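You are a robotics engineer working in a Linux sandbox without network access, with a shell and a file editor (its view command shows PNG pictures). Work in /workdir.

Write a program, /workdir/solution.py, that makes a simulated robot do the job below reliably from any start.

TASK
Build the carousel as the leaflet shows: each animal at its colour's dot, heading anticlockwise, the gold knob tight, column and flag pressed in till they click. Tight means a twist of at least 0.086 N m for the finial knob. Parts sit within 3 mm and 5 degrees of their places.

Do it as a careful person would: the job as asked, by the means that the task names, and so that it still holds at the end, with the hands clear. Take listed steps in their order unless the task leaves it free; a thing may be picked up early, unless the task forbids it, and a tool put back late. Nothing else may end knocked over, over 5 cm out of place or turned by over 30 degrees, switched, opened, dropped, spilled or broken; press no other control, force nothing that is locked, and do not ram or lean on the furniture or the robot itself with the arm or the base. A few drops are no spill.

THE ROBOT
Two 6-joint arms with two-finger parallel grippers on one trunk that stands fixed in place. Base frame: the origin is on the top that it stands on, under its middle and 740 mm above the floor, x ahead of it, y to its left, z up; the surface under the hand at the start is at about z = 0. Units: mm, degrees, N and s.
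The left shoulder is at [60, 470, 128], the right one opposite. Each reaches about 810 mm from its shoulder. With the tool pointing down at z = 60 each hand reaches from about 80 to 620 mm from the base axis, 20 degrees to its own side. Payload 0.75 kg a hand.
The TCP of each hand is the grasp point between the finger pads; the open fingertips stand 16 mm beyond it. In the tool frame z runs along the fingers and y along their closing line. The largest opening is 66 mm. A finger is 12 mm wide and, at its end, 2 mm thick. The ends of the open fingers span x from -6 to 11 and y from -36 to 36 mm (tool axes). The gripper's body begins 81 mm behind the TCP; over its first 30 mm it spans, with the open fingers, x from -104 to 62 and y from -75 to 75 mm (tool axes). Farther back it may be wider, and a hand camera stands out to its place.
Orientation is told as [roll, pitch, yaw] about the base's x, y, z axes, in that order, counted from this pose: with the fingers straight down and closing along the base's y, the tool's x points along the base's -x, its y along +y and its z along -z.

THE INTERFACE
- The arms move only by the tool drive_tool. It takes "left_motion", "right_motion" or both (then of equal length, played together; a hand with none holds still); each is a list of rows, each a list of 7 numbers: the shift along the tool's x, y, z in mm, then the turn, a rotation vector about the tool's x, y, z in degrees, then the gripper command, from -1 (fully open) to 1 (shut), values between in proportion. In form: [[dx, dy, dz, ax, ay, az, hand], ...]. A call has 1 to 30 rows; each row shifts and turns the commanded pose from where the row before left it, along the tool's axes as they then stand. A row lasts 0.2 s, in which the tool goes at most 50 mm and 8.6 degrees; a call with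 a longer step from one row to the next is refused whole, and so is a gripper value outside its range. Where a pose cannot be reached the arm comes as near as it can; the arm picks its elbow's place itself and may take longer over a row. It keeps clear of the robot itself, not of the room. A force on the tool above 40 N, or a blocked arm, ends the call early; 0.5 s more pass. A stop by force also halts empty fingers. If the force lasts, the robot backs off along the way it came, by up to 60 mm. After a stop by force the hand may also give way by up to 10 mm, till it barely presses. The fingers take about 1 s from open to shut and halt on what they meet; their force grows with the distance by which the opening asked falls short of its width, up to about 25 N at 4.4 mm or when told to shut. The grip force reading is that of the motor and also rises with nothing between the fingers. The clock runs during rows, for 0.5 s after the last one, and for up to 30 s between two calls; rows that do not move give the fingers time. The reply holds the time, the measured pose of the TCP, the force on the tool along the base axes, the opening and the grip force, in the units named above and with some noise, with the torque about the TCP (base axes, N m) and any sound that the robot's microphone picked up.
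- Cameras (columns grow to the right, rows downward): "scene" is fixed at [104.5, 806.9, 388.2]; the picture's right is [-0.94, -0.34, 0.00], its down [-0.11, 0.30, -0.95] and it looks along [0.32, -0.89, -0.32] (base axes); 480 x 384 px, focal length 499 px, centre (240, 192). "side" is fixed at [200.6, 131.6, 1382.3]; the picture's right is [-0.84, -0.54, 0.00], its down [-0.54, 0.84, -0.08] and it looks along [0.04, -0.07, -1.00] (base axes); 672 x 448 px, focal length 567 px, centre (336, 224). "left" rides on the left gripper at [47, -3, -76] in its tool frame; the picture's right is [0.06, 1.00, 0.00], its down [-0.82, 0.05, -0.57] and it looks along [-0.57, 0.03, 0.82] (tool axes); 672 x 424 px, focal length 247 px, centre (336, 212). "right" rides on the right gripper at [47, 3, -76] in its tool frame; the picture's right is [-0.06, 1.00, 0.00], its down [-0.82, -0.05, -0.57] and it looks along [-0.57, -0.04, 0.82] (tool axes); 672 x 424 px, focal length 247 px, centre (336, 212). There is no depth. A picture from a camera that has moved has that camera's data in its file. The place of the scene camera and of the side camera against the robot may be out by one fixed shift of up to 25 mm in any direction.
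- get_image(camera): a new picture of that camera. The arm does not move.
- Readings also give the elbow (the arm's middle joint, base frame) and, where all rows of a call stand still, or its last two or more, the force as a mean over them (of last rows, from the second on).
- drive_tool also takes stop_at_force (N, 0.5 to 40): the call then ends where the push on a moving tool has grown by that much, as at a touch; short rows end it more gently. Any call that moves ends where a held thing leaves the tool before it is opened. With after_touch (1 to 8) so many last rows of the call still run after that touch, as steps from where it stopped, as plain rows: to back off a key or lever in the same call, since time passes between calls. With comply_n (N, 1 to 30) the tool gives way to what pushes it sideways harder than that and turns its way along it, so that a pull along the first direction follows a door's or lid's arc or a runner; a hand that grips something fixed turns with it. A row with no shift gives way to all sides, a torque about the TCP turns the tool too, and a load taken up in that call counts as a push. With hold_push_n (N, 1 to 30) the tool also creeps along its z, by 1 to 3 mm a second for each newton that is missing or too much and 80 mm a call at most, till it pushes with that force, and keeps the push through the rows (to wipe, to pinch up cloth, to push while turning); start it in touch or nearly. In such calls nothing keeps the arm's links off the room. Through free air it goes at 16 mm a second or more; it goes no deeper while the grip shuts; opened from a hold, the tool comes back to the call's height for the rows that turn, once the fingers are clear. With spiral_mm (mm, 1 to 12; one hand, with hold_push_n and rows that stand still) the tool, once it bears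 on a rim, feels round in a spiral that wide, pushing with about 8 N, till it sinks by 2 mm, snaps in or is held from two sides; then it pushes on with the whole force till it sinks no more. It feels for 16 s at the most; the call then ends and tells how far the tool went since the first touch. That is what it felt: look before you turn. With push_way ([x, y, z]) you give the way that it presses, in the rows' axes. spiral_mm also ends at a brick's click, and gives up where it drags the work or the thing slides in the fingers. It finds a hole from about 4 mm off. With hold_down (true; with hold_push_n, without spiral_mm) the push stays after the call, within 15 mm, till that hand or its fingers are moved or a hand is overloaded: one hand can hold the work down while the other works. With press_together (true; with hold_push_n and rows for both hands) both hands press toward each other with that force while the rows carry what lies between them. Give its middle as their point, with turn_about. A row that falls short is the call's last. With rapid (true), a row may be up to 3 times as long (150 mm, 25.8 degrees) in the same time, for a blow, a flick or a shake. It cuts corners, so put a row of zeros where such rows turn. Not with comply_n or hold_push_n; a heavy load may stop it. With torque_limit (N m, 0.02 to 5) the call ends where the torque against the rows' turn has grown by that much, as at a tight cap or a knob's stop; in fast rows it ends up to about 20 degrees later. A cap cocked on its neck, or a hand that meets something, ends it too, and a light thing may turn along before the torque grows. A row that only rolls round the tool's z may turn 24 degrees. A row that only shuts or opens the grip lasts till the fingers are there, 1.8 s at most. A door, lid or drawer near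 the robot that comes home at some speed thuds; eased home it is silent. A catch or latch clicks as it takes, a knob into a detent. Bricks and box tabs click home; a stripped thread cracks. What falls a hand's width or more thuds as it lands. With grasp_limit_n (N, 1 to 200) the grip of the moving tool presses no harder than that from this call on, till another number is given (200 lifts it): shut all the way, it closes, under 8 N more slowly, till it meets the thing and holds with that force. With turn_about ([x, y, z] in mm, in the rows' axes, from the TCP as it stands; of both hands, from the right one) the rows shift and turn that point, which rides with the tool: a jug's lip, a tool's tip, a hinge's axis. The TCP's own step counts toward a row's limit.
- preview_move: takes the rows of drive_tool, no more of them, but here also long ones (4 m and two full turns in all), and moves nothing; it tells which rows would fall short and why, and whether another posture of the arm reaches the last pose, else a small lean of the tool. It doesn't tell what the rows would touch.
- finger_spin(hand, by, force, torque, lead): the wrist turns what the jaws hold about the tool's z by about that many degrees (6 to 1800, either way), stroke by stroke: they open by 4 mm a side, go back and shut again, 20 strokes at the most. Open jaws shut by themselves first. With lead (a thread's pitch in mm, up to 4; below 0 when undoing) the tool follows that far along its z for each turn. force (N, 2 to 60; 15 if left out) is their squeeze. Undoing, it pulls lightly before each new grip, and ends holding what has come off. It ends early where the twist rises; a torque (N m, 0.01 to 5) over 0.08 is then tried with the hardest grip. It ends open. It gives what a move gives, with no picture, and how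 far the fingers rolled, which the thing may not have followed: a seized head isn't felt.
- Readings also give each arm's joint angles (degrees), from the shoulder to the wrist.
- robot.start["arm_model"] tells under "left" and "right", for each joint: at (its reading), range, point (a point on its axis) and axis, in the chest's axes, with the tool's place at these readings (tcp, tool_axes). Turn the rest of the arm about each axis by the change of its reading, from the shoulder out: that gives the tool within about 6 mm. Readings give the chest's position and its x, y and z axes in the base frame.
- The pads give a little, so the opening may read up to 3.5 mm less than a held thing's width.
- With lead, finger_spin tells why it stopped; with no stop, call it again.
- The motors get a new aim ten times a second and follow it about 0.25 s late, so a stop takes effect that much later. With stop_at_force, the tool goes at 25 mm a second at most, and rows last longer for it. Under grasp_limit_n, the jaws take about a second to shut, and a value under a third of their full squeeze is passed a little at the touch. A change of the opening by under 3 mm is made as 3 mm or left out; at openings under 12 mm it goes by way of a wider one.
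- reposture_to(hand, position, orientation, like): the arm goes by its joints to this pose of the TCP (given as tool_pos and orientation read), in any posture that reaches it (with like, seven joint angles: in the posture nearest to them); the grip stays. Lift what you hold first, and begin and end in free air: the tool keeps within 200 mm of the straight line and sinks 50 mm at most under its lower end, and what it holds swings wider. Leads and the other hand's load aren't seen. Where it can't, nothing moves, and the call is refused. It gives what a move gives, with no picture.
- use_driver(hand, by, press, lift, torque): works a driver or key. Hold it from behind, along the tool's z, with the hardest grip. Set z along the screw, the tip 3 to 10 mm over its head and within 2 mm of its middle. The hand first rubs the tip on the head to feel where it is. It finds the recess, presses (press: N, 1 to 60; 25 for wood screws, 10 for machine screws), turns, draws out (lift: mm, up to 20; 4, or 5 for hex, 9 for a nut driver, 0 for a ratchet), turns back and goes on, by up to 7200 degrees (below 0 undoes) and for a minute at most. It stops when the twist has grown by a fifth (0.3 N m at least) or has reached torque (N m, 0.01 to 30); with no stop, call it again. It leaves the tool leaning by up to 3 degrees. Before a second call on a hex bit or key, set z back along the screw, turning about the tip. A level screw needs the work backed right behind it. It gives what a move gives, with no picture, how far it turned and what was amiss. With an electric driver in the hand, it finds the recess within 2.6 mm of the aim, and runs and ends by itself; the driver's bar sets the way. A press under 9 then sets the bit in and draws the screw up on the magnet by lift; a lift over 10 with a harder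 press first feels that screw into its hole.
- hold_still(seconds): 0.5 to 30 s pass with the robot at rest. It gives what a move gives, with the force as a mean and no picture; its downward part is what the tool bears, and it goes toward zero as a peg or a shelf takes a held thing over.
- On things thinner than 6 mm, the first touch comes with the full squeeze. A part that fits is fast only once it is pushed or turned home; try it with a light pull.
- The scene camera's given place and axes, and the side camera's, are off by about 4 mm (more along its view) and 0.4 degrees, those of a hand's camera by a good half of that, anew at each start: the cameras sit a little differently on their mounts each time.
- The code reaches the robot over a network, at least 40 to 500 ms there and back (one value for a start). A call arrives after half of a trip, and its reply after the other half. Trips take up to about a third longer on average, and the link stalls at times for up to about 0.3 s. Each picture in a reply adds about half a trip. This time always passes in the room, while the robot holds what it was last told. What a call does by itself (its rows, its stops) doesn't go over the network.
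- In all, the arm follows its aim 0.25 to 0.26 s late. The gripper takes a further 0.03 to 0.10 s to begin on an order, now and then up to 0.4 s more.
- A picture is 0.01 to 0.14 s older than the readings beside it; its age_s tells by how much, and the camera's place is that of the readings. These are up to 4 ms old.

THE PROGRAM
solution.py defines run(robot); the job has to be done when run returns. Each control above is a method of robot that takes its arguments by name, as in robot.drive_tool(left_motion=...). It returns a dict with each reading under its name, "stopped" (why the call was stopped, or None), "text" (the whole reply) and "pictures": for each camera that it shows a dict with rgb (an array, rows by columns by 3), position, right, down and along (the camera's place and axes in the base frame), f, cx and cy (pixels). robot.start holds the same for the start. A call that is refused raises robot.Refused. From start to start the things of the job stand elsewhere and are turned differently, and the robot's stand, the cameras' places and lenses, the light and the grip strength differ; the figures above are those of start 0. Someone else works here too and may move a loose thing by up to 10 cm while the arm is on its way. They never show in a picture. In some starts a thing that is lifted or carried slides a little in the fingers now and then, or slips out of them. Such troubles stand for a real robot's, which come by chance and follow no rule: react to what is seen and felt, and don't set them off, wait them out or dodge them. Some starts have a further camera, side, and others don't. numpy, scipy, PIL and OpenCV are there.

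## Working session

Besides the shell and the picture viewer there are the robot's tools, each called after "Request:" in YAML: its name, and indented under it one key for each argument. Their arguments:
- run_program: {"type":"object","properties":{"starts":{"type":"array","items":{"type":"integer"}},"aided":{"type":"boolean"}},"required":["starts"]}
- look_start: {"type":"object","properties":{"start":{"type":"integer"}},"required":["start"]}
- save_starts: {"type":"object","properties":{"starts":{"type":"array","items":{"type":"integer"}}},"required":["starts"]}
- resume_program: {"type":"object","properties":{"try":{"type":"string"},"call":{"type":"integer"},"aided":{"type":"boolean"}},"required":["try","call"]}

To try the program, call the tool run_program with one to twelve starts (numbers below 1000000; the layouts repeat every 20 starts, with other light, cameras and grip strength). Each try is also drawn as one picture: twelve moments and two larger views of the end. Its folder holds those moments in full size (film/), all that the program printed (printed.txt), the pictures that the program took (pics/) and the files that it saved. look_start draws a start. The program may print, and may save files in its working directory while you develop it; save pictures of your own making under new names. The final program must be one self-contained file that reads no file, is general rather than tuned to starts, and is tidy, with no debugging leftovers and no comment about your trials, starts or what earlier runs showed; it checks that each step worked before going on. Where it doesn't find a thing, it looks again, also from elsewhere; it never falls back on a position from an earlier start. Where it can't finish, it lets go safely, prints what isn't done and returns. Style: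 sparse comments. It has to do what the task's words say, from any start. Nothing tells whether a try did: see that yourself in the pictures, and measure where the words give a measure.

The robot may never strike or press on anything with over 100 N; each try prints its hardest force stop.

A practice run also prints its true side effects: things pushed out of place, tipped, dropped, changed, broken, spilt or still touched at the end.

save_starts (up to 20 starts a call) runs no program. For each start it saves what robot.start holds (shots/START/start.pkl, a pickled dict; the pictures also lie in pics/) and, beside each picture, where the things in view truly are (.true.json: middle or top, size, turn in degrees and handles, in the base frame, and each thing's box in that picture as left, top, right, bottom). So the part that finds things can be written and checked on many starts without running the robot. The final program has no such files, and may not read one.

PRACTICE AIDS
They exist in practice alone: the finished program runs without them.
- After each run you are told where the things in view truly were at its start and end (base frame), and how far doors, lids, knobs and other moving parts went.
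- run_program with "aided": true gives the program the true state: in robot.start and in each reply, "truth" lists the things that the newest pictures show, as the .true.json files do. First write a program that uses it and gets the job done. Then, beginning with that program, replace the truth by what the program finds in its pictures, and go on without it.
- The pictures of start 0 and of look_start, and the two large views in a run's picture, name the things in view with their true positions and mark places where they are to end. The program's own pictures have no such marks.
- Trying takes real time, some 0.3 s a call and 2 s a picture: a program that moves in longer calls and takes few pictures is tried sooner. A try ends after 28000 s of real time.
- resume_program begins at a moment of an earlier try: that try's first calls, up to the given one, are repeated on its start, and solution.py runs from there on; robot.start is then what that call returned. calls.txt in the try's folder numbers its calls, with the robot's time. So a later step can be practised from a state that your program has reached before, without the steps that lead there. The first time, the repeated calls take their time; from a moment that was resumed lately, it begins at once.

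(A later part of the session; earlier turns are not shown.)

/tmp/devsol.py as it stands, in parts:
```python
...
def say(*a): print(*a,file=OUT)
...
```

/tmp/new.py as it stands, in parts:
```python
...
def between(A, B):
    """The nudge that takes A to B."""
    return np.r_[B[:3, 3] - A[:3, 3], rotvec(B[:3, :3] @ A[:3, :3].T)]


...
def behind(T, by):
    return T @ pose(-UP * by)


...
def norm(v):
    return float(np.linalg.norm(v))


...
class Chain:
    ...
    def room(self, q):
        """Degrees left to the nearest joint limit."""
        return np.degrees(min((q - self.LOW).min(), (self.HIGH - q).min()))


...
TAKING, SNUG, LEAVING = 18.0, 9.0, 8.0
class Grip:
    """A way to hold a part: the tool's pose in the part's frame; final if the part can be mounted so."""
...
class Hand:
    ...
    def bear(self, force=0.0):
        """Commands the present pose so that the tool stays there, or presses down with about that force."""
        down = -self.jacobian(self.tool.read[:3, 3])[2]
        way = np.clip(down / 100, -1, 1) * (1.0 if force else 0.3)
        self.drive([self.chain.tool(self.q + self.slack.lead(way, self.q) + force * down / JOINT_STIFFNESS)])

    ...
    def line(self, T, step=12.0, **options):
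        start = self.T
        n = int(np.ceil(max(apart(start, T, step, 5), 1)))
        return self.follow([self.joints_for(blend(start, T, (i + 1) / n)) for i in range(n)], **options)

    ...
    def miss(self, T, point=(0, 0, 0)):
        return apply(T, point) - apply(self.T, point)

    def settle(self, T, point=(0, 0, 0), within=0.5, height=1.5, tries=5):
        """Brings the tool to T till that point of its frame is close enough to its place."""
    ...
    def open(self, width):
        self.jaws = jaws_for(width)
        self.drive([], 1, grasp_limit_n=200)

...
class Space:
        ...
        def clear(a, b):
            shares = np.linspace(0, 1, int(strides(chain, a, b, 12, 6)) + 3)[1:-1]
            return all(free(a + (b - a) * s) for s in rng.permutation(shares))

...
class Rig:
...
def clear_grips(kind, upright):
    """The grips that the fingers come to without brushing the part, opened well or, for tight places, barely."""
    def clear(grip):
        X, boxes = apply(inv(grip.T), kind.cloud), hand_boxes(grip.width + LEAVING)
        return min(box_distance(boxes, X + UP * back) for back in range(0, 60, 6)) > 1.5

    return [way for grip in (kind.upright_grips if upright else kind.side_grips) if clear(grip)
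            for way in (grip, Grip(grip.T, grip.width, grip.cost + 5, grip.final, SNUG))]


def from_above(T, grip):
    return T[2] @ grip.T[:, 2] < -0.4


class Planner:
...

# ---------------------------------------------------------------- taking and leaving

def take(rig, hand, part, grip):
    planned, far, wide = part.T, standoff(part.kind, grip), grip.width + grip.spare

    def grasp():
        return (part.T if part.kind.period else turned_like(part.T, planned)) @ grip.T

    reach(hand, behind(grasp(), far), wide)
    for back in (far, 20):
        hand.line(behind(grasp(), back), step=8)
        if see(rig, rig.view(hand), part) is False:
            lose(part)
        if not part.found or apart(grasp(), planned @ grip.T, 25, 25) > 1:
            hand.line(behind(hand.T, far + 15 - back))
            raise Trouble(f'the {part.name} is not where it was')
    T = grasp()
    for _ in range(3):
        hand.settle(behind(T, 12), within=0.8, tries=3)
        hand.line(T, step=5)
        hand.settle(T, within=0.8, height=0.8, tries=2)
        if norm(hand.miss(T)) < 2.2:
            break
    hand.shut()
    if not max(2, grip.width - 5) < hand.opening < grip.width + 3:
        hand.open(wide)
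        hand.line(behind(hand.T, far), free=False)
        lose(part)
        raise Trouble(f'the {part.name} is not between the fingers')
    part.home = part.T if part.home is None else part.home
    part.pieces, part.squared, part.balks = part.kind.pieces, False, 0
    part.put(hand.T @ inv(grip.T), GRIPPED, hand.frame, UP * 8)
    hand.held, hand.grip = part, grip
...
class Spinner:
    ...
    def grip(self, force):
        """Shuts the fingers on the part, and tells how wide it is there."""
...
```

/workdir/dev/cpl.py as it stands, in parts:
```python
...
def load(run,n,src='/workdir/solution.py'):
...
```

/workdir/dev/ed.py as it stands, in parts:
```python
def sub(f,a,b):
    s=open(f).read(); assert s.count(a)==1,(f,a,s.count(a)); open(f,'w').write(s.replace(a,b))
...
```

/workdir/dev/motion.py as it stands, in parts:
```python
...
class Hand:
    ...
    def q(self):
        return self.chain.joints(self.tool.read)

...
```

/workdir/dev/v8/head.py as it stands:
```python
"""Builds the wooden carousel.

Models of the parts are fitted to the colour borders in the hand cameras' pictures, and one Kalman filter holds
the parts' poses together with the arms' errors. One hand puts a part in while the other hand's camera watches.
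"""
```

```bash
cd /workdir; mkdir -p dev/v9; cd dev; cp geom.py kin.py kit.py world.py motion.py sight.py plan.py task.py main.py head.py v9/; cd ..
for s in 301 308; do echo "== $s"; grep -nE "^plan|stopped|TROUBLE|RECOVERED" runs/025_start$s/out.txt | grep -B2 -E "stopped.*(force|N )" | grep -v "left the tool" | cut -c1-190 | head -24; done; echo == 305; grep -nE "^plan|stopped|TROUBLE|RECOVERED|reach|FORCED" runs/025_start305/out.txt | cut -c1-260 | head -12;  echo == 302; grep -n -B3 "was refused" runs/025_start302/out.txt | cut -c1-260
```

```text
== 301
102:RECOVERED column True [ 269.66 -213.59   19.76] yaw 64 tilt 90 t=124
104:plan column right fetch False [145.   122.6   15.75] lean 0 t=124
107:   #67 ['stopped in row 2 (right hand): the force on the tool passed its limit at 46 N (the readings are from after the stop); the commanded pose is now the measured one']
109:   #70 ['stopped in row 4 (right hand): the force on the tool passed its limit at 48 N (the readings are from after the stop); the commanded pose is now the measured one']
110:   #71 ['stopped in row 2 (right hand): the force on the tool passed its limit at 51 N (the readings are from after the stop); the commanded pose is now the measured one']
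112:   #74 ['stopped in row 4 (right hand): the force on the tool passed its limit at 46 N (the readings are from after the stop); the commanded pose is now the measured one']
113:   #75 ['stopped in row 2 (right hand): the force on the tool passed its limit at 42 N (the readings are from after the stop); the commanded pose is now the measured one']
== 308
158:RECOVERED tapir True [371.3  173.45  20.93] yaw -101 tilt 81 t=300
160:plan tapir left fetch False [113.97 117.76   7.15] lean 0 t=300
165:   #108 ['stopped in row 2 (left hand): the force on the tool passed its limit at 43 N (the readings are from after the stop); the commanded pose is now the measured one']
--
805:RECOVERED pole True [ 430.37 -144.53    7.15] yaw -9 tilt 90 t=2146
810:plan pole right fetch True [405.81 -42.76  23.22] lean 70 t=2146
813:   #607 ['stopped in row 3 (right hand): the force on the tool passed its limit at 40 N (the readings are from after the stop); the commanded pose is now the measured one']
815:   #611 ['stopped in row 4 (right hand): the force on the tool passed its limit at 46 N (the readings are from after the stop); the commanded pose is now the measured one']
816:   #613 ['stopped in row 3 (right hand): the force on the tool passed its limit at 43 N (the readings are from after the stop); the commanded pose is now the measured one']
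818:   #617 ['stopped in row 3 (right hand): the force on the tool passed its limit at 50 N (the readings are from after the stop); the commanded pose is now the measured one']
820:   #620 ['stopped in row 1 (right hand): the force on the tool passed its limit at 56 N (the readings are from after the stop); the commanded pose is now the measured one']
--
855:RECOVERED pole True [ 430.89 -143.57    8.23] yaw -21 tilt 91 t=2266
860:plan pole right fetch True [405.75 -42.96  23.34] lean 55 t=2266
864:   #664 ['stopped in row 4 (right hand): the force on the tool passed its limit at 40 N (the readings are from after the stop); the commanded pose is now the measured one']
865:   #666 ['stopped in row 2 (right hand): the force on the tool passed its limit at 44 N (the readings are from after the stop); the commanded pose is now the measured one']
867:   #670 ['stopped in row 3 (right hand): the force on the tool passed its limit at 43 N (the readings are from after the stop); the commanded pose is now the measured one']
868:   #671 ['stopped in row 3 (right hand): the force on the tool passed its limit at 46 N (the readings are from after the stop); the commanded pose is now the measured one']
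== 305
71:plan column right fetch True [252.08  77.99  22.06] lean 15 t=89
77:plan column right held True [252.07  78.04  22.05] lean 15 t=101
78:FORCED drop column right [ 262.01 -109.83  176.62] t=103
79:TROUBLE the column slipped out
417:   #162 ['right hand out of reach, approached as far as the arm can: row 1 (row 1: joint 6 at its end (1 is at the shoulder); short by 13.0 mm and 4.0 degrees)']
418:RECOVERED column False [ 381.04 -274.95   12.64] yaw -122 tilt 93 t=500
420:TROUBLE the right arm finds no way out
422:   #164 ['right hand out of reach, approached as far as the arm can: row 1 (row 1: joint 6 at its end (1 is at the shoulder); short by 14.0 mm and 3.0 degrees)']
423:   #166 ['right hand out of reach, approached as far as the arm can: row 1 (row 1: joint 6 at its end (1 is at the shoulder); short by 14.0 mm and 3.0 degrees)']
424:   #168 ['right hand out of reach, approached as far as the arm can: row 1 (row 1: joint 6 at its end (1 is at the shoulder); short by 11.0 mm and 3.0 degrees)']
425:   #170 ['right hand out of reach, approached as far as the arm can: row 1 (row 1: joint 6 at its end (1 is at the shoulder); short by 15.0 mm and 3.0 degrees)']
426:   #172 ['right hand out of reach, approached as far as the arm can: row 1 (row 1: joint 6 at its end (1 is at the shoulder); short by 16.0 mm and 3.0 degrees)']
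== 302
970-   TRUE pole [392.0, 338.0, 63.0] yaw 180.0 tilt 0
971-   TRUE pole [392.0, 282.0, 63.0] yaw 180.0 tilt 0
972-   TRUE pole [454.0, 69.0, 5.0] yaw -173.0 tilt 90
973:TROUBLE reposture_to was refused: it found no way there; nothing moved
```

```bash
cd /workdir; cat > /tmp/j.py <<'E'
import pickle,sys,numpy as np
np.set_printoptions(suppress=True,precision=1,linewidth=170)
for a in sys.argv[1:]:
    s,n0,n1=a.split(':'); C=pickle.load(open('/workdir/runs/%s/calls.pkl'%s,'rb')); print(a)
    for c in C:
        if int(n0)<=c[0]<=int(n1): print(c[0],c[1][0],np.degrees(c[2]),np.degrees(c[3]),c[4],c[6])
E
python3 /tmp/j.py 025_start305:152:168 025_start301:64:77; sed -n '104,116p' runs/025_start301/out.txt | grep -v stopped | cut -c1-120; sed -n '810,822p' runs/025_start308/out.txt | grep -v stopped | cut -c1-120; sed -n '806,809p' runs/025_start308/out.txt; grep -E "^ *16[0-6] " runs/025_start305/calls.txt | cut -c1-100; grep -E "#[0-9]+ \[" runs/025_start302/out.txt | tail -4 | cut -c1-220; python3 -c "
import pickle;s=pickle.load(open('/workdir/shots/5/start.pkl','rb'));print(s['arm_model']['right']['range'])"
```

```text
025_start305:152:168
153 r [ -42.   -47.9  126.6   12.8  109.7 -139.4] [ -46.5  -47.1  126.7   13.3  110.2 -143.7] [ 2.5 -0.7  0.6] True
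155 r [ 23.8 -57.7 122.1  -1.3 117.2 -28.3] [ -4.5 -58.4 123.   -0.5 116.4 -56.6] [ 1.9  0.8 -2.3] True
157 r [-18.5 -59.3 130.8  21.7 104.4 -71.5] [-30.2 -59.4 130.9  23.7 108.9 -81.5] [ 1.  -0.7  2.8] True
160 r [115.3 -22.3 121.4  -6.3 100.9 176.9] [114.8 -23.6 122.2  -6.7 101.1 175.2] [ 0.8 -2.9 -1.1] True
163 r [114.7 -23.4 122.   -6.7 101.  175.1] [114.7 -23.4 122.   -6.7 101.  175.2] [-0.9 -0.1  1. ] False
165 r [115.  -23.5 122.1  -6.7 100.8 175.1] [115.  -23.5 122.1  -6.7 100.8 175.1] [0.2 0.2 1. ] False
167 r [115.5 -23.5 122.1  -6.7 100.6 175.2] [115.5 -23.5 122.1  -6.7 100.6 175.2] [-0.7 -0.3  1.7] False
025_start301:64:77
64 r [ 53.3  23.6 101.   -2.7  55.8  -8.9] [ 53.7  23.  101.4  -3.1  55.6  -8.4] [-3.6 -3.5 -0.1] True
65 r [ 53.2  24.9 102.8  -2.7  53.5  -8.8] [ 53.7  23.2 101.9  -3.   54.6  -8.9] [-3.2 -3.4 25. ] True
66 r [ 53.2  25.4 103.1  -2.8  52.8  -8.8] [ 53.6  22.9 102.3  -2.9  53.9  -9.2] [-5.5 -4.5 36. ] True
67 r [ 53.6  22.9 102.3  -2.9  53.9  -9.3] [ 53.6  22.9 102.3  -2.9  53.9  -9.3] [-1.6 -1.8  7.4] False
68 r [ 53.6  22.4 101.3  -2.7  55.4  -8.3] [ 53.7  22.8 101.6  -2.9  55.4  -8.2] [-1.9 -2.5 -2.1] True
69 r [ 53.7  23.4 102.3  -2.7  55.6  -9. ] [ 53.7  23.  101.6  -3.   55.6  -8.4] [0.2 0.1 1.7] True
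70 r [ 53.6  22.9 102.2  -2.8  54.6  -9.4] [ 53.6  22.9 102.2  -2.8  54.6  -9.4] [-0.5 -0.4  6.1] False
71 r [ 53.6  22.8 102.4  -2.9  54.4  -9.6] [ 53.6  22.8 102.4  -2.9  54.4  -9.6] [-0.2 -1.9  6.2] False
72 r [ 53.7  23.2 101.3  -2.7  55.6  -8.6] [ 53.7  22.9 101.8  -2.9  55.4  -8.6] [-2.  -4.2 -1.5] True
73 r [ 53.8  22.6 101.1  -2.8  55.7  -8.5] [ 53.7  22.9 101.5  -2.8  55.7  -8.5] [-1.9 -2.7 -1.1] True
74 r [ 53.7  23.2 101.8  -2.7  54.9  -9.4] [ 53.7  23.2 101.8  -2.7  54.9  -9.4] [-1.  -0.6  4.5] False
75 r [ 53.6  23.2 101.9  -2.6  54.6  -9.5] [ 53.6  23.2 101.9  -2.6  54.6  -9.5] [ 0.3 -0.7  5.7] False
76 r [ 53.6  23.2 101.9  -2.6  54.6  -9.5] [ 53.7  23.1 101.9  -2.6  54.6  -9.5] [-0.6 -0.1  3.4] True
77 r [ 53.6  18.7  98.2  -2.   61.9 -10.4] [53.6 19.8 99.  -2.1 61.5 -9.8] [-0.6 -1.2 -2.4] True
plan column right fetch False [145.   122.6   15.75] lean 0 t=124
     see #59 r column True 125 0.76 [-0.13 -0.01 -0.17] [0.58 0.95 0.03] chi 2 
     see #61 r column True 127 0.68 [-0.03 -0.15 -0.06] [-0.77 -1.34 -0.01] chi 2 
   miss [-0.67 -1.19 -8.8 ]
   miss [ 0.41  0.42 -8.78]
   miss [ 0.2  -1.07 -8.56]
   opening 28.1
     see #79 r column True 95 0.53 [ 2.11  1.71 -6.03] [ 1.91 -1.11 -0.19] chi 20 
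plan pole right fetch True [405.81 -42.76  23.22] lean 70 t=2146
     see #599 r pole True 125 0.7 [ 0.01 -0.06  0.5 ] [-5.34  0.85 -0.01] chi 8 
     see #601 r pole True 133 0.69 [-0.01 -0.05  0.13] [-2.02  0.31 -0.04] chi 2 
   miss [  2.53  -3.72 -12.35]
   miss [  1.89  -1.94 -12.12]
   miss [ 2.06  0.13 -5.13]
   opening 28.8
TROUBLE the pole is not between the fingers
   TRUE pole [406.0, 362.0, 63.0] yaw 177.0 tilt 0
   TRUE pole [403.0, 306.0, 63.0] yaw 177.0 tilt 0
   TRUE pole [400.0, 250.0, 63.0] yaw 177.0 tilt 0
   TRUE pole [431.0, -145.0, 5.0] yaw 79.0 tilt 90
160 495.4 s drive_tool
161 495.5 s get_image
162 499.1 s drive_tool
163 499.9 s reposture_to
164 500.7 s drive_tool
165 501.5 s reposture_to
166 502.4 s drive_tool
   #633 ["left hand out of reach, approached as far as the arm can: row 4 (row 4: the arm would meet the robot's body; short by 4.0 mm and 4.0 degrees)"]
   #686 ['left hand out of reach, approached as far as the arm can: row 1 (row 1: joint 5 at its end (1 is at the shoulder); short by 4.0 mm and 0.0 degrees)']
   #914 ["left hand out of reach, approached as far as the arm can: row 19 (row 19: the arm would meet the robot's body; short by 1.0 mm and 6.0 degrees)"]
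   #974 ["left hand out of reach, approached as far as the arm can: row 19 (row 19: the arm would meet the robot's body; short by 0.0 mm and 6.0 degrees)"]
[[-175.0, 175.0], [-104.0, 70.0], [0.0, 0.0], [2.0, 178.0], [-175.0, 175.0], [-105.0, 126.0], [-175.0, 175.0]]
```

```bash
cd /workdir; python3 - <<'E'
import pickle,glob,numpy as np
R=[]
for f in sorted(glob.glob('runs/02[01]_start*/calls.pkl'))+sorted(glob.glob('runs/025_start*/calls.pkl')):
    C=pickle.load(open(f,'rb')); q=np.array([c[3] for c in C]); cm=np.array([c[2] for c in C]); r=305.9*np.sin(q[:,1])+300*np.sin(q[:,1]+q[:,2])
    k=np.argsort(r)[:1]; R.append('%s:%.0f(%d<45)'%(f[5:8]+f[14:17],r.min(),(r<45).sum()))
print(' '.join(R))
E
```

```text
020112:121(0<45) 020120:123(0<45) 020124:123(0<45) 020127:38(1<45) 020138:118(0<45) 020142:123(0<45) 020143:120(0<45) 020145:121(0<45) 020148:126(0<45) 020149:126(0<45) 020150:78(0<45) 020153:122(0<45) 021161:130(0<45) 021162:129(0<45) 021163:128(0<45) 021165:131(0<45) 021168:132(0<45) 021169:128(0<45) 021170:82(0<45) 021173:128(0<45) 021174:131(0<45) 021176:126(0<45) 021178:124(0<45) 021179:127(0<45) 025300:72(0<45) 025301:16(4<45) 025302:14(13<45) 025304:93(0<45) 025305:11(3<45) 025306:66(0<45) 025308:129(0<45)
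```

```bash
cd /workdir/dev; cat > /tmp/e4.py <<'E'
from ed import *
sub('kin.py','''        """Degrees left to the nearest joint limit."""
        return np.degrees(min((q - self.LOW).min(), (self.HIGH - q).min()))''','''        """Degrees left to the nearest joint limit; a wrist right over the shoulder counts as a limit too."""
        out = self.upper * np.sin(q[1]) + self.fore * np.sin(q[1] + q[2])
        return min(np.degrees(min((q - self.LOW).min(), (self.HIGH - q).min())), (out - 50) / 2)''')
between('plan.py','''    return [way for grip in (kind.upright_grips''','def from_above','''    ways = [grip for grip in (kind.upright_grips if upright else kind.side_grips) if clear(grip)]
    return ways * upright + [Grip(grip.T, grip.width, grip.cost + 5 * upright, grip.final, SNUG) for grip in ways]


''')
sub('plan.py','opened well or, for tight places, barely."""','opened barely where it may be tight."""')
sub('task.py','''    T = grasp()
    for _ in range(3):
        hand.settle(behind(T, 12), within=0.8, tries=3)
        hand.line(T, step=5)
        hand.settle(T, within=0.8, height=0.8, tries=2)
        say('   miss', hand.miss(T))
        if norm(hand.miss(T)) < 2.2:
            break
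''','''    T, gently = grasp(), {'stop_at_force': BLOCKED} if part.tumbled else {}
    for _ in range(3):
        hand.settle(behind(T, 12), within=0.8, tries=3)
        if hand.line(T, step=5, **gently) and hand.force[2] < BLOCKED:
            hand.settle(T, within=0.8, height=0.8, tries=2)
        say('   miss', hand.miss(T))
        if norm(hand.miss(T)) < 2.2:
            break
    else:
        hand.bear()
''')
sub('task.py','''def take(rig, hand, part, grip):''','''BLOCKED = 18.0


def take(rig, hand, part, grip):''')
sub('task.py','''taking and leaving

''','''taking and leaving

''')
E
PYTHONPATH=. python3 /tmp/e4.py; sed -n '/taking and leaving/,/^def fetch/p' task.py | head -12; export OMP_NUM_THREADS=1 OPENBLAS_NUM_THREADS=1; python3 build.py final /tmp/new.py; python3 build.py dev x13
(SOL=/tmp/new.py timeout 560 python3 mock.py 11 > /tmp/mock11.txt 2>&1 &) ; SOL=/tmp/new.py timeout 560 python3 pc.py "range(20)" > /tmp/pc_new2.txt 2>&1; diff /tmp/pc_new.txt /tmp/pc_new2.txt | cut -c1-200; sleep 20; tail -3 /tmp/mock11.txt
```

```text
# ---------------------------------------------------------------- taking and leaving

BLOCKED = 18.0


def take(rig, hand, part, grip):
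    planned, far, wide = part.T, standoff(part.kind, grip), grip.width + grip.spare

    def grasp():
        return (part.T if part.kind.period else turned_like(part.T, planned)) @ grip.T

    reach(hand, behind(grasp(), far), wide)
used once: ['run', '__len__']
idle in paint_at {'X'}
long: [] lines 2396 leftovers []
the carousel is built
layout 11 seed 0 t=1385 calls 829 cpu 110 seated 12 fast 3 knocks 0
```

Request:
run_program:
  starts: [310,312,313,314,315,316,317]
  aided: true

```text
start 310: the program ran to its end; ended at 1639 s after 784 calls; force stops 0; side effects: none; picture: runs/026_start310/film.png
truly, at the start (base frame, mm): carousel plinth middle [248.0, -52.0, 20.0], turned -15.0 degrees; wooden elephant middle [242.0, 261.0, 37.0], turned -90.0 degrees; wooden tiger middle [242.0, 155.0, 37.0], turned -90.0 degrees; wooden turtle middle [307.0, 262.0, 33.0], turned -90.0 degrees; wooden tapir middle [307.0, 151.0, 36.0], turned -90.0 degrees; striped pole middle [392.0, 294.0, 63.0], turned 180.0 degrees; striped pole middle [392.0, 238.0, 63.0], turned 180.0 degrees; striped pole middle [392.0, 182.0, 63.0], turned 180.0 degrees; striped pole middle [392.0, 126.0, 63.0], turned 180.0 degrees; carousel canopy middle [360.0, -386.0, 24.0], turned -175.0 degrees; centre column middle [254.0, -276.0, 82.0], turned -95.0 degrees; finial knob middle [228.0, -354.0, 16.0], turned 175.0 degrees; pennant flag middle [231.0, -438.0, 28.0], turned -95.0 degrees; carousel parts tray middle [328.0, -363.0, 10.0], turned -95.0 degrees; carousel parts tray middle [322.0, 210.0, 13.0], turned -90.0 degrees; carousel leaflet middle [593.0, -87.0, 133.0], turned -92.0 degrees
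truly, at the end (base frame, mm): carousel plinth middle [250.0, -52.0, 20.0], turned -15.0 degrees; wooden elephant middle [240.0, -106.0, 55.0], turned -15.0 degrees; wooden tiger middle [303.0, -67.0, 55.0], turned 75.0 degrees; wooden turtle middle [263.0, 1.0, 51.0], turned 165.0 degrees; wooden tapir middle [196.0, -41.0, 54.0], turned -106.0 degrees; striped pole middle [392.0, 294.0, 63.0], turned 180.0 degrees; striped pole middle [392.0, 238.0, 63.0], turned 180.0 degrees; striped pole middle [185.0, -89.0, 81.0], turned 116.0 degrees; striped pole middle [287.0, -117.0, 81.0], turned -27.0 degrees; carousel canopy middle [360.0, -386.0, 24.0], turned -175.0 degrees; centre column middle [254.0, -276.0, 82.0], turned -95.0 degrees; finial knob middle [228.0, -354.0, 16.0], turned 175.0 degrees; pennant flag middle [231.0, -438.0, 28.0], turned -95.0 degrees; carousel parts tray middle [328.0, -363.0, 10.0], turned -95.0 degrees; carousel parts tray middle [322.0, 210.0, 13.0], turned -90.0 degrees
trouble: the elephant slipped out
trouble: the tiger slipped out
trouble: the tapir slipped out
trouble: the turtle slipped out
trouble: the pole slipped out
trouble: the pole slipped out
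trouble: the pole is not where it was
trouble: the pole is not where it was
trouble: the pole does not go home
not done: column, pole, pole, canopy, knob, flag

start 312: the program ran to its end; ended at 1613 s after 376 calls; force stops 2, the hardest at 43 N; side effects: none; picture: runs/026_start312/film.png
truly, at the start (base frame, mm): carousel plinth middle [318.0, 13.0, 20.0], turned 178.0 degrees; wooden elephant middle [264.0, 357.0, 37.0], turned -94.0 degrees; wooden tiger middle [257.0, 251.0, 37.0], turned -94.0 degrees; wooden turtle middle [329.0, 354.0, 33.0], turned -94.0 degrees; wooden tapir middle [322.0, 243.0, 36.0], turned -94.0 degrees; striped pole middle [415.0, 380.0, 63.0], turned 176.0 degrees; striped pole middle [412.0, 324.0, 63.0], turned 176.0 degrees; striped pole middle [408.0, 269.0, 63.0], turned 176.0 degrees; striped pole middle [405.0, 213.0, 63.0], turned 176.0 degrees; carousel canopy middle [347.0, -259.0, 24.0], turned -159.0 degrees; centre column middle [213.0, -183.0, 82.0], turned -79.0 degrees; finial knob middle [211.0, -265.0, 16.0], turned -169.0 degrees; pennant flag middle [237.0, -345.0, 28.0], turned -79.0 degrees; carousel parts tray middle [340.0, 301.0, 13.0], turned -94.0 degrees; carousel parts tray middle [309.0, -246.0, 10.0], turned -79.0 degrees; carousel leaflet middle [597.0, 30.0, 133.0], turned -90.0 degrees
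truly, at the end (base frame, mm): carousel plinth middle [319.0, 13.0, 20.0], turned 178.0 degrees; wooden elephant middle [263.0, 356.0, 37.0], turned -94.0 degrees; wooden tiger middle [257.0, 251.0, 37.0], turned -94.0 degrees; wooden turtle middle [319.0, -42.0, 51.0], turned -3.0 degrees; wooden tapir middle [341.0, 120.0, 28.0], turned -18.0 degrees; striped pole middle [415.0, 380.0, 63.0], turned -176.0 degrees; striped pole middle [412.0, 324.0, 63.0], turned 176.0 degrees; striped pole middle [408.0, 269.0, 63.0], turned 176.0 degrees; striped pole middle [405.0, 213.0, 63.0], turned 176.0 degrees; carousel canopy middle [347.0, -259.0, 24.0], turned -159.0 degrees; centre column middle [213.0, -183.0, 82.0], turned -79.0 degrees; finial knob middle [211.0, -265.0, 16.0], turned -169.0 degrees; pennant flag middle [237.0, -345.0, 28.0], turned -79.0 degrees; carousel parts tray middle [309.0, -246.0, 10.0], turned -79.0 degrees; carousel parts tray middle [340.0, 301.0, 13.0], turned -94.0 degrees; fan drying tray middle [277.0, 470.0, -229.0], turned -90.0 degrees
trouble: the turtle slipped out
trouble: the tapir slipped out
trouble: the tapir is not in sight
trouble: neither hand can bring the tapir to its place
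trouble: reposture_to was refused: it found no way there; nothing moved
trouble: reposture_to was refused: it found no way there; nothing moved
trouble: the left arm finds no way out
trouble: the left arm finds no way out
trouble: the left arm finds no way out
trouble: the left arm finds no way out
trouble: the left arm finds no way out
trouble: the left arm finds no way out
trouble: the left arm finds no way out
trouble: the left arm finds no way out
trouble: the left arm finds no way out
trouble: reposture_to was refused: it found no way there; nothing moved
trouble: reposture_to was refused: it found no way there; nothing moved
trouble: reposture_to was refused: it found no way there; nothing moved
trouble: reposture_to was refused: it found no way there; nothing moved
trouble: reposture_to was refused: it found no way there; nothing moved
trouble: reposture_to was refused: it found no way there; nothing moved
trouble: reposture_to was refused: it found no way there; nothing moved
trouble: reposture_to was refused: it found no way there; nothing moved
trouble: reposture_to was refused: it found no way there; nothing moved
trouble: reposture_to was refused: it found no way there; nothing moved
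trouble: reposture_to was refused: it found no way there; nothing moved
trouble: reposture_to was refused: it found no way there; nothing moved
trouble: reposture_to was refused: it found no way there; nothing moved
trouble: reposture_to was refused: it found no way there; nothing moved
trouble: reposture_to was refused: it found no way there; nothing moved
trouble: reposture_to was refused: it found no way there; nothing moved
trouble: reposture_to was refused: it found no way there; nothing moved
trouble: reposture_to was refused: it found no way there; nothing moved
trouble: reposture_to was refused: it found no way there; nothing moved
trouble: reposture_to was refused: it found no way there; nothing moved
trouble: reposture_to was refused: it found no way there; nothing moved
trouble: reposture_to was refused: it found no way there; nothing moved
trouble: reposture_to was refused: it found no way there; nothing moved
trouble: reposture_to was refused: it found no way there; nothing moved
not done: column, tiger, tapir, elephant, pole, pole, pole, pole, canopy, knob, flag

start 313: the program ran to its end; ended at 1187 s after 455 calls; force stops 0; side effects: none; picture: runs/026_start313/film.png
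truly, at the start (base frame, mm): carousel plinth middle [319.0, -36.0, 20.0], turned -175.0 degrees; wooden elephant middle [258.0, 288.0, 37.0], turned -89.0 degrees; wooden tiger middle [259.0, 182.0, 37.0], turned -89.0 degrees; wooden turtle middle [323.0, 290.0, 33.0], turned -89.0 degrees; wooden tapir middle [324.0, 179.0, 36.0], turned -89.0 degrees; striped pole middle [407.0, 323.0, 63.0], turned -179.0 degrees; striped pole middle [408.0, 267.0, 63.0], turned -179.0 degrees; striped pole middle [409.0, 211.0, 63.0], turned -179.0 degrees; striped pole middle [409.0, 155.0, 63.0], turned -179.0 degrees; carousel canopy middle [360.0, -342.0, 24.0], turned -176.0 degrees; centre column middle [255.0, -231.0, 82.0], turned -96.0 degrees; finial knob middle [229.0, -308.0, 16.0], turned 174.0 degrees; pennant flag middle [231.0, -393.0, 28.0], turned -96.0 degrees; carousel parts tray middle [329.0, -318.0, 10.0], turned -96.0 degrees; carousel parts tray middle [338.0, 238.0, 13.0], turned -89.0 degrees; carousel leaflet middle [596.0, -50.0, 133.0], turned -89.0 degrees
truly, at the end (base frame, mm): carousel plinth middle [319.0, -37.0, 20.0], turned -175.0 degrees; wooden elephant middle [258.0, 288.0, 37.0], turned -89.0 degrees; wooden tiger middle [259.0, 182.0, 37.0], turned -89.0 degrees; wooden turtle middle [323.0, 290.0, 33.0], turned -89.0 degrees; wooden tapir middle [324.0, 179.0, 36.0], turned -89.0 degrees; striped pole middle [407.0, 323.0, 63.0], turned -179.0 degrees; striped pole middle [408.0, 267.0, 63.0], turned -179.0 degrees; striped pole middle [409.0, 211.0, 63.0], turned -179.0 degrees; striped pole middle [409.0, 155.0, 63.0], turned -179.0 degrees; carousel canopy middle [319.0, -37.0, 145.0], turned -172.0 degrees; centre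 column middle [319.0, -37.0, 100.0], turned -174.0 degrees; finial knob middle [287.0, -139.0, 12.0], turned -144.0 degrees; pennant flag middle [230.0, -392.0, 28.0], turned -96.0 degrees; carousel parts tray middle [338.0, 238.0, 13.0], turned -89.0 degrees; carousel parts tray middle [328.0, -318.0, 10.0], turned -96.0 degrees
trouble: the column slipped out
trouble: the column is not between the fingers
trouble: the canopy slipped out
trouble: the knob slipped out
trouble: the knob is not in sight
trouble: reposture_to was refused: it found no way there; nothing moved
trouble: reposture_to was refused: it found no way there; nothing moved
trouble: reposture_to was refused: it found no way there; nothing moved
trouble: reposture_to was refused: it found no way there; nothing moved
trouble: reposture_to was refused: it found no way there; nothing moved
trouble: reposture_to was refused: it found no way there; nothing moved
trouble: reposture_to was refused: it found no way there; nothing moved
trouble: reposture_to was refused: it found no way there; nothing moved
not done: tiger, turtle, tapir, elephant, pole, pole, pole, pole, knob, flag

start 314: the program ran to its end; ended at 2030 s after 789 calls; force stops 0; side effects: none; picture: runs/026_start314/film.png
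truly, at the start (base frame, mm): carousel plinth middle [349.0, 41.0, 20.0], turned 152.0 degrees; wooden elephant middle [249.0, 352.0, 37.0], turned -91.0 degrees; wooden tiger middle [248.0, 247.0, 37.0], turned -91.0 degrees; wooden turtle middle [314.0, 353.0, 33.0], turned -91.0 degrees; wooden tapir middle [313.0, 242.0, 36.0], turned -91.0 degrees; striped pole middle [399.0, 384.0, 63.0], turned 179.0 degrees; striped pole middle [399.0, 328.0, 63.0], turned 179.0 degrees; striped pole middle [398.0, 272.0, 63.0], turned 179.0 degrees; striped pole middle [397.0, 216.0, 63.0], turned 179.0 degrees; carousel canopy middle [332.0, -271.0, 24.0], turned -174.0 degrees; centre column middle [224.0, -162.0, 82.0], turned -94.0 degrees; finial knob middle [200.0, -241.0, 16.0], turned 176.0 degrees; pennant flag middle [204.0, -325.0, 28.0], turned -94.0 degrees; carousel parts tray middle [299.0, -248.0, 10.0], turned -94.0 degrees; carousel parts tray middle [328.0, 301.0, 13.0], turned -91.0 degrees; carousel leaflet middle [589.0, -1.0, 133.0], turned -88.0 degrees
truly, at the end (base frame, mm): carousel plinth middle [350.0, 40.0, 20.0], turned 152.0 degrees; wooden elephant middle [372.0, 90.0, 55.0], turned 152.0 degrees; wooden tiger middle [301.0, 66.0, 55.0], turned -118.0 degrees; wooden turtle middle [326.0, -9.0, 51.0], turned -28.0 degrees; wooden tapir middle [400.0, 18.0, 54.0], turned 62.0 degrees; striped pole middle [399.0, 384.0, 63.0], turned 179.0 degrees; striped pole middle [398.0, 328.0, 63.0], turned 179.0 degrees; striped pole middle [398.0, 272.0, 63.0], turned 179.0 degrees; striped pole middle [329.0, 54.0, 45.0], turned -173.0 degrees; carousel canopy middle [332.0, -271.0, 24.0], turned -174.0 degrees; centre column middle [224.0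, -162.0, 82.0], turned -94.0 degrees; finial knob middle [200.0, -241.0, 16.0], turned 176.0 degrees; pennant flag middle [204.0, -325.0, 28.0], turned -94.0 degrees; carousel parts tray middle [299.0, -248.0, 10.0], turned -94.0 degrees; carousel parts tray middle [328.0, 301.0, 13.0], turned -91.0 degrees
trouble: the tapir is not where it was
trouble: the tapir slipped out
trouble: the turtle slipped out
trouble: the elephant slipped out
trouble: the pole slipped out
trouble: reposture_to was refused: it found no way there; nothing moved
trouble: the left arm finds no way out
trouble: the left arm finds no way out
trouble: the left arm finds no way out
trouble: the left arm finds no way out
trouble: the left arm finds no way out
trouble: the left arm finds no way out
trouble: the left arm finds no way out
trouble: the left arm finds no way out
trouble: the left arm finds no way out
trouble: the left arm finds no way out
trouble: the left arm finds no way out
trouble: the left arm finds no way out
trouble: the left arm finds no way out
trouble: the left arm finds no way out
trouble: the left arm finds no way out
not done: column, pole, pole, pole, pole, canopy, knob, flag

start 315: the program ran to its end; ended at 1208 s after 617 calls; force stops 0; side effects: none; picture: runs/026_start315/film.png
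truly, at the start (base frame, mm): carousel plinth middle [271.0, 34.0, 20.0], turned 20.0 degrees; wooden elephant middle [267.0, 349.0, 37.0], turned -94.0 degrees; wooden tiger middle [260.0, 243.0, 37.0], turned -94.0 degrees; wooden turtle middle [332.0, 347.0, 33.0], turned -94.0 degrees; wooden tapir middle [324.0, 235.0, 36.0], turned -94.0 degrees; striped pole middle [418.0, 373.0, 63.0], turned 176.0 degrees; striped pole middle [415.0, 317.0, 63.0], turned 176.0 degrees; striped pole middle [411.0, 261.0, 63.0], turned 176.0 degrees; striped pole middle [408.0, 205.0, 63.0], turned 176.0 degrees; carousel canopy middle [350.0, -277.0, 24.0], turned -171.0 degrees; centre column middle [235.0, -175.0, 82.0], turned -91.0 degrees; finial knob middle [216.0, -255.0, 16.0], turned 179.0 degrees; pennant flag middle [225.0, -339.0, 28.0], turned -91.0 degrees; carousel parts tray middle [343.0, 293.0, 13.0], turned -94.0 degrees; carousel leaflet middle [597.0, 30.0, 133.0], turned -90.0 degrees; carousel parts tray middle [316.0, -257.0, 10.0], turned -91.0 degrees
truly, at the end (base frame, mm): carousel plinth middle [268.0, 42.0, 20.0], turned 19.0 degrees; wooden elephant middle [267.0, 349.0, 37.0], turned -94.0 degrees; wooden tiger middle [260.0, 243.0, 37.0], turned -94.0 degrees; wooden turtle middle [332.0, 347.0, 33.0], turned -94.0 degrees; wooden tapir middle [324.0, 235.0, 36.0], turned -94.0 degrees; striped pole middle [418.0, 373.0, 63.0], turned 176.0 degrees; striped pole middle [415.0, 317.0, 63.0], turned 176.0 degrees; striped pole middle [411.0, 261.0, 63.0], turned 176.0 degrees; striped pole middle [408.0, 205.0, 63.0], turned 176.0 degrees; carousel canopy middle [267.0, 41.0, 145.0], turned -161.0 degrees; centre column middle [268.0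, 42.0, 100.0], turned -71.0 degrees; finial knob middle [268.0, 42.0, 177.0], turned 115.0 degrees; pennant flag middle [286.0, -305.0, 10.0], turned -84.0 degrees; carousel parts tray middle [316.0, -257.0, 10.0], turned -91.0 degrees; carousel parts tray middle [343.0, 293.0, 13.0], turned -94.0 degrees
trouble: the column does not go in
trouble: the canopy slipped out
trouble: the knob slipped out
trouble: the flag slipped out
trouble: neither hand can bring the flag to its place
trouble: neither hand can bring the flag to its place
trouble: neither hand can bring the flag to its place
trouble: neither hand can bring the flag to its place
trouble: neither hand can bring the flag to its place
trouble: neither hand can bring the flag to its place
not done: tiger, turtle, tapir, elephant, pole, pole, pole, pole, flag

start 316: the program ran to its end; ended at 1570 s after 685 calls; force stops 0; side effects: none; picture: runs/026_start316/film.png
truly, at the start (base frame, mm): carousel plinth middle [322.0, 4.0, 20.0], turned -164.0 degrees; wooden elephant middle [257.0, 358.0, 37.0], turned -90.0 degrees; wooden tiger middle [258.0, 252.0, 37.0], turned -90.0 degrees; wooden turtle middle [322.0, 360.0, 33.0], turned -90.0 degrees; wooden tapir middle [323.0, 248.0, 36.0], turned -90.0 degrees; striped pole middle [407.0, 392.0, 63.0], turned -180.0 degrees; striped pole middle [407.0, 336.0, 63.0], turned -180.0 degrees; striped pole middle [408.0, 280.0, 63.0], turned -180.0 degrees; striped pole middle [408.0, 224.0, 63.0], turned -180.0 degrees; carousel canopy middle [356.0, -270.0, 24.0], turned -170.0 degrees; centre column middle [240.0, -170.0, 82.0], turned -90.0 degrees; finial knob middle [222.0, -250.0, 16.0], turned 180.0 degrees; pennant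 flag middle [232.0, -334.0, 28.0], turned -90.0 degrees; carousel parts tray middle [322.0, -250.0, 10.0], turned -90.0 degrees; carousel parts tray middle [337.0, 307.0, 13.0], turned -90.0 degrees; carousel leaflet middle [587.0, 35.0, 133.0], turned -92.0 degrees
truly, at the end (base frame, mm): carousel plinth middle [320.0, 2.0, 20.0], turned -164.0 degrees; wooden elephant middle [300.0, 54.0, 55.0], turned -164.0 degrees; wooden tiger middle [267.0, -13.0, 55.0], turned -73.0 degrees; wooden turtle middle [338.0, -50.0, 51.0], turned 17.0 degrees; wooden tapir middle [371.0, 22.0, 54.0], turned 106.0 degrees; striped pole middle [406.0, 393.0, 63.0], turned -180.0 degrees; striped pole middle [406.0, 337.0, 63.0], turned -180.0 degrees; striped pole middle [284.0, -64.0, 81.0], turned 116.0 degrees; striped pole middle [386.0, -34.0, 81.0], turned 80.0 degrees; carousel canopy middle [356.0, -270.0, 24.0], turned -170.0 degrees; centre column middle [240.0, -170.0, 82.0], turned -90.0 degrees; finial knob middle [222.0, -250.0, 16.0], turned 180.0 degrees; pennant flag middle [232.0, -334.0, 28.0], turned -90.0 degrees; carousel parts tray middle [336.0, 309.0, 13.0], turned -90.0 degrees; carousel parts tray middle [322.0, -250.0, 10.0], turned -90.0 degrees
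trouble: the turtle slipped out
trouble: the tapir slipped out
trouble: the tiger slipped out
trouble: the elephant slipped out
trouble: the pole slipped out
trouble: the pole slipped out
trouble: the pole slipped out
trouble: neither hand can bring the pole to its place
not done: column, pole, pole, canopy, knob, flag

start 317: the program ran to its end; ended at 761 s after 518 calls; force stops 0; side effects: none; picture: runs/026_start317/film.png
truly, at the start (base frame, mm): carousel plinth middle [352.0, -12.0, 20.0], turned 29.0 degrees; wooden elephant middle [253.0, 308.0, 37.0], turned -90.0 degrees; wooden tiger middle [253.0, 202.0, 37.0], turned -90.0 degrees; wooden turtle middle [318.0, 310.0, 33.0], turned -90.0 degrees; wooden tapir middle [318.0, 198.0, 36.0], turned -90.0 degrees; striped pole middle [403.0, 341.0, 63.0], turned 180.0 degrees; striped pole middle [403.0, 285.0, 63.0], turned 180.0 degrees; striped pole middle [403.0, 229.0, 63.0], turned 180.0 degrees; striped pole middle [403.0, 173.0, 63.0], turned 180.0 degrees; carousel canopy middle [351.0, -327.0, 24.0], turned -176.0 degrees; centre column middle [247.0, -215.0, 82.0], turned -96.0 degrees; finial knob middle [220.0, -292.0, 16.0], turned 174.0 degrees; pennant flag middle [221.0, -377.0, 28.0], turned -96.0 degrees; carousel parts tray middle [320.0, -304.0, 10.0], turned -96.0 degrees; carousel parts tray middle [333.0, 257.0, 13.0], turned -90.0 degrees; carousel leaflet middle [597.0, -20.0, 133.0], turned -90.0 degrees
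truly, at the end (base frame, mm): carousel plinth middle [352.0, -16.0, 20.0], turned 27.0 degrees; wooden elephant middle [253.0, 308.0, 37.0], turned -90.0 degrees; wooden tiger middle [253.0, 202.0, 37.0], turned -90.0 degrees; wooden turtle middle [318.0, 310.0, 33.0], turned -90.0 degrees; wooden tapir middle [318.0, 198.0, 36.0], turned -90.0 degrees; striped pole middle [403.0, 341.0, 63.0], turned 180.0 degrees; striped pole middle [403.0, 285.0, 63.0], turned 180.0 degrees; striped pole middle [403.0, 229.0, 63.0], turned 180.0 degrees; striped pole middle [403.0, 173.0, 63.0], turned 180.0 degrees; carousel canopy middle [352.0, -17.0, 145.0], turned -153.0 degrees; centre column middle [352.0, -16.0, 100.0], turned 118.0 degrees; finial knob middle [352.0, -16.0, 177.0], turned -142.0 degrees; pennant flag middle [344.0, -20.0, 207.0], turned -155.0 degrees; carousel parts tray middle [320.0, -303.0, 10.0], turned -96.0 degrees; carousel parts tray middle [333.0, 257.0, 13.0], turned -90.0 degrees
trouble: the column slipped out
trouble: the canopy slipped out
trouble: the knob slipped out
trouble: the flag slipped out
not done: tiger, turtle, tapir, elephant, pole, pole, pole, pole
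```

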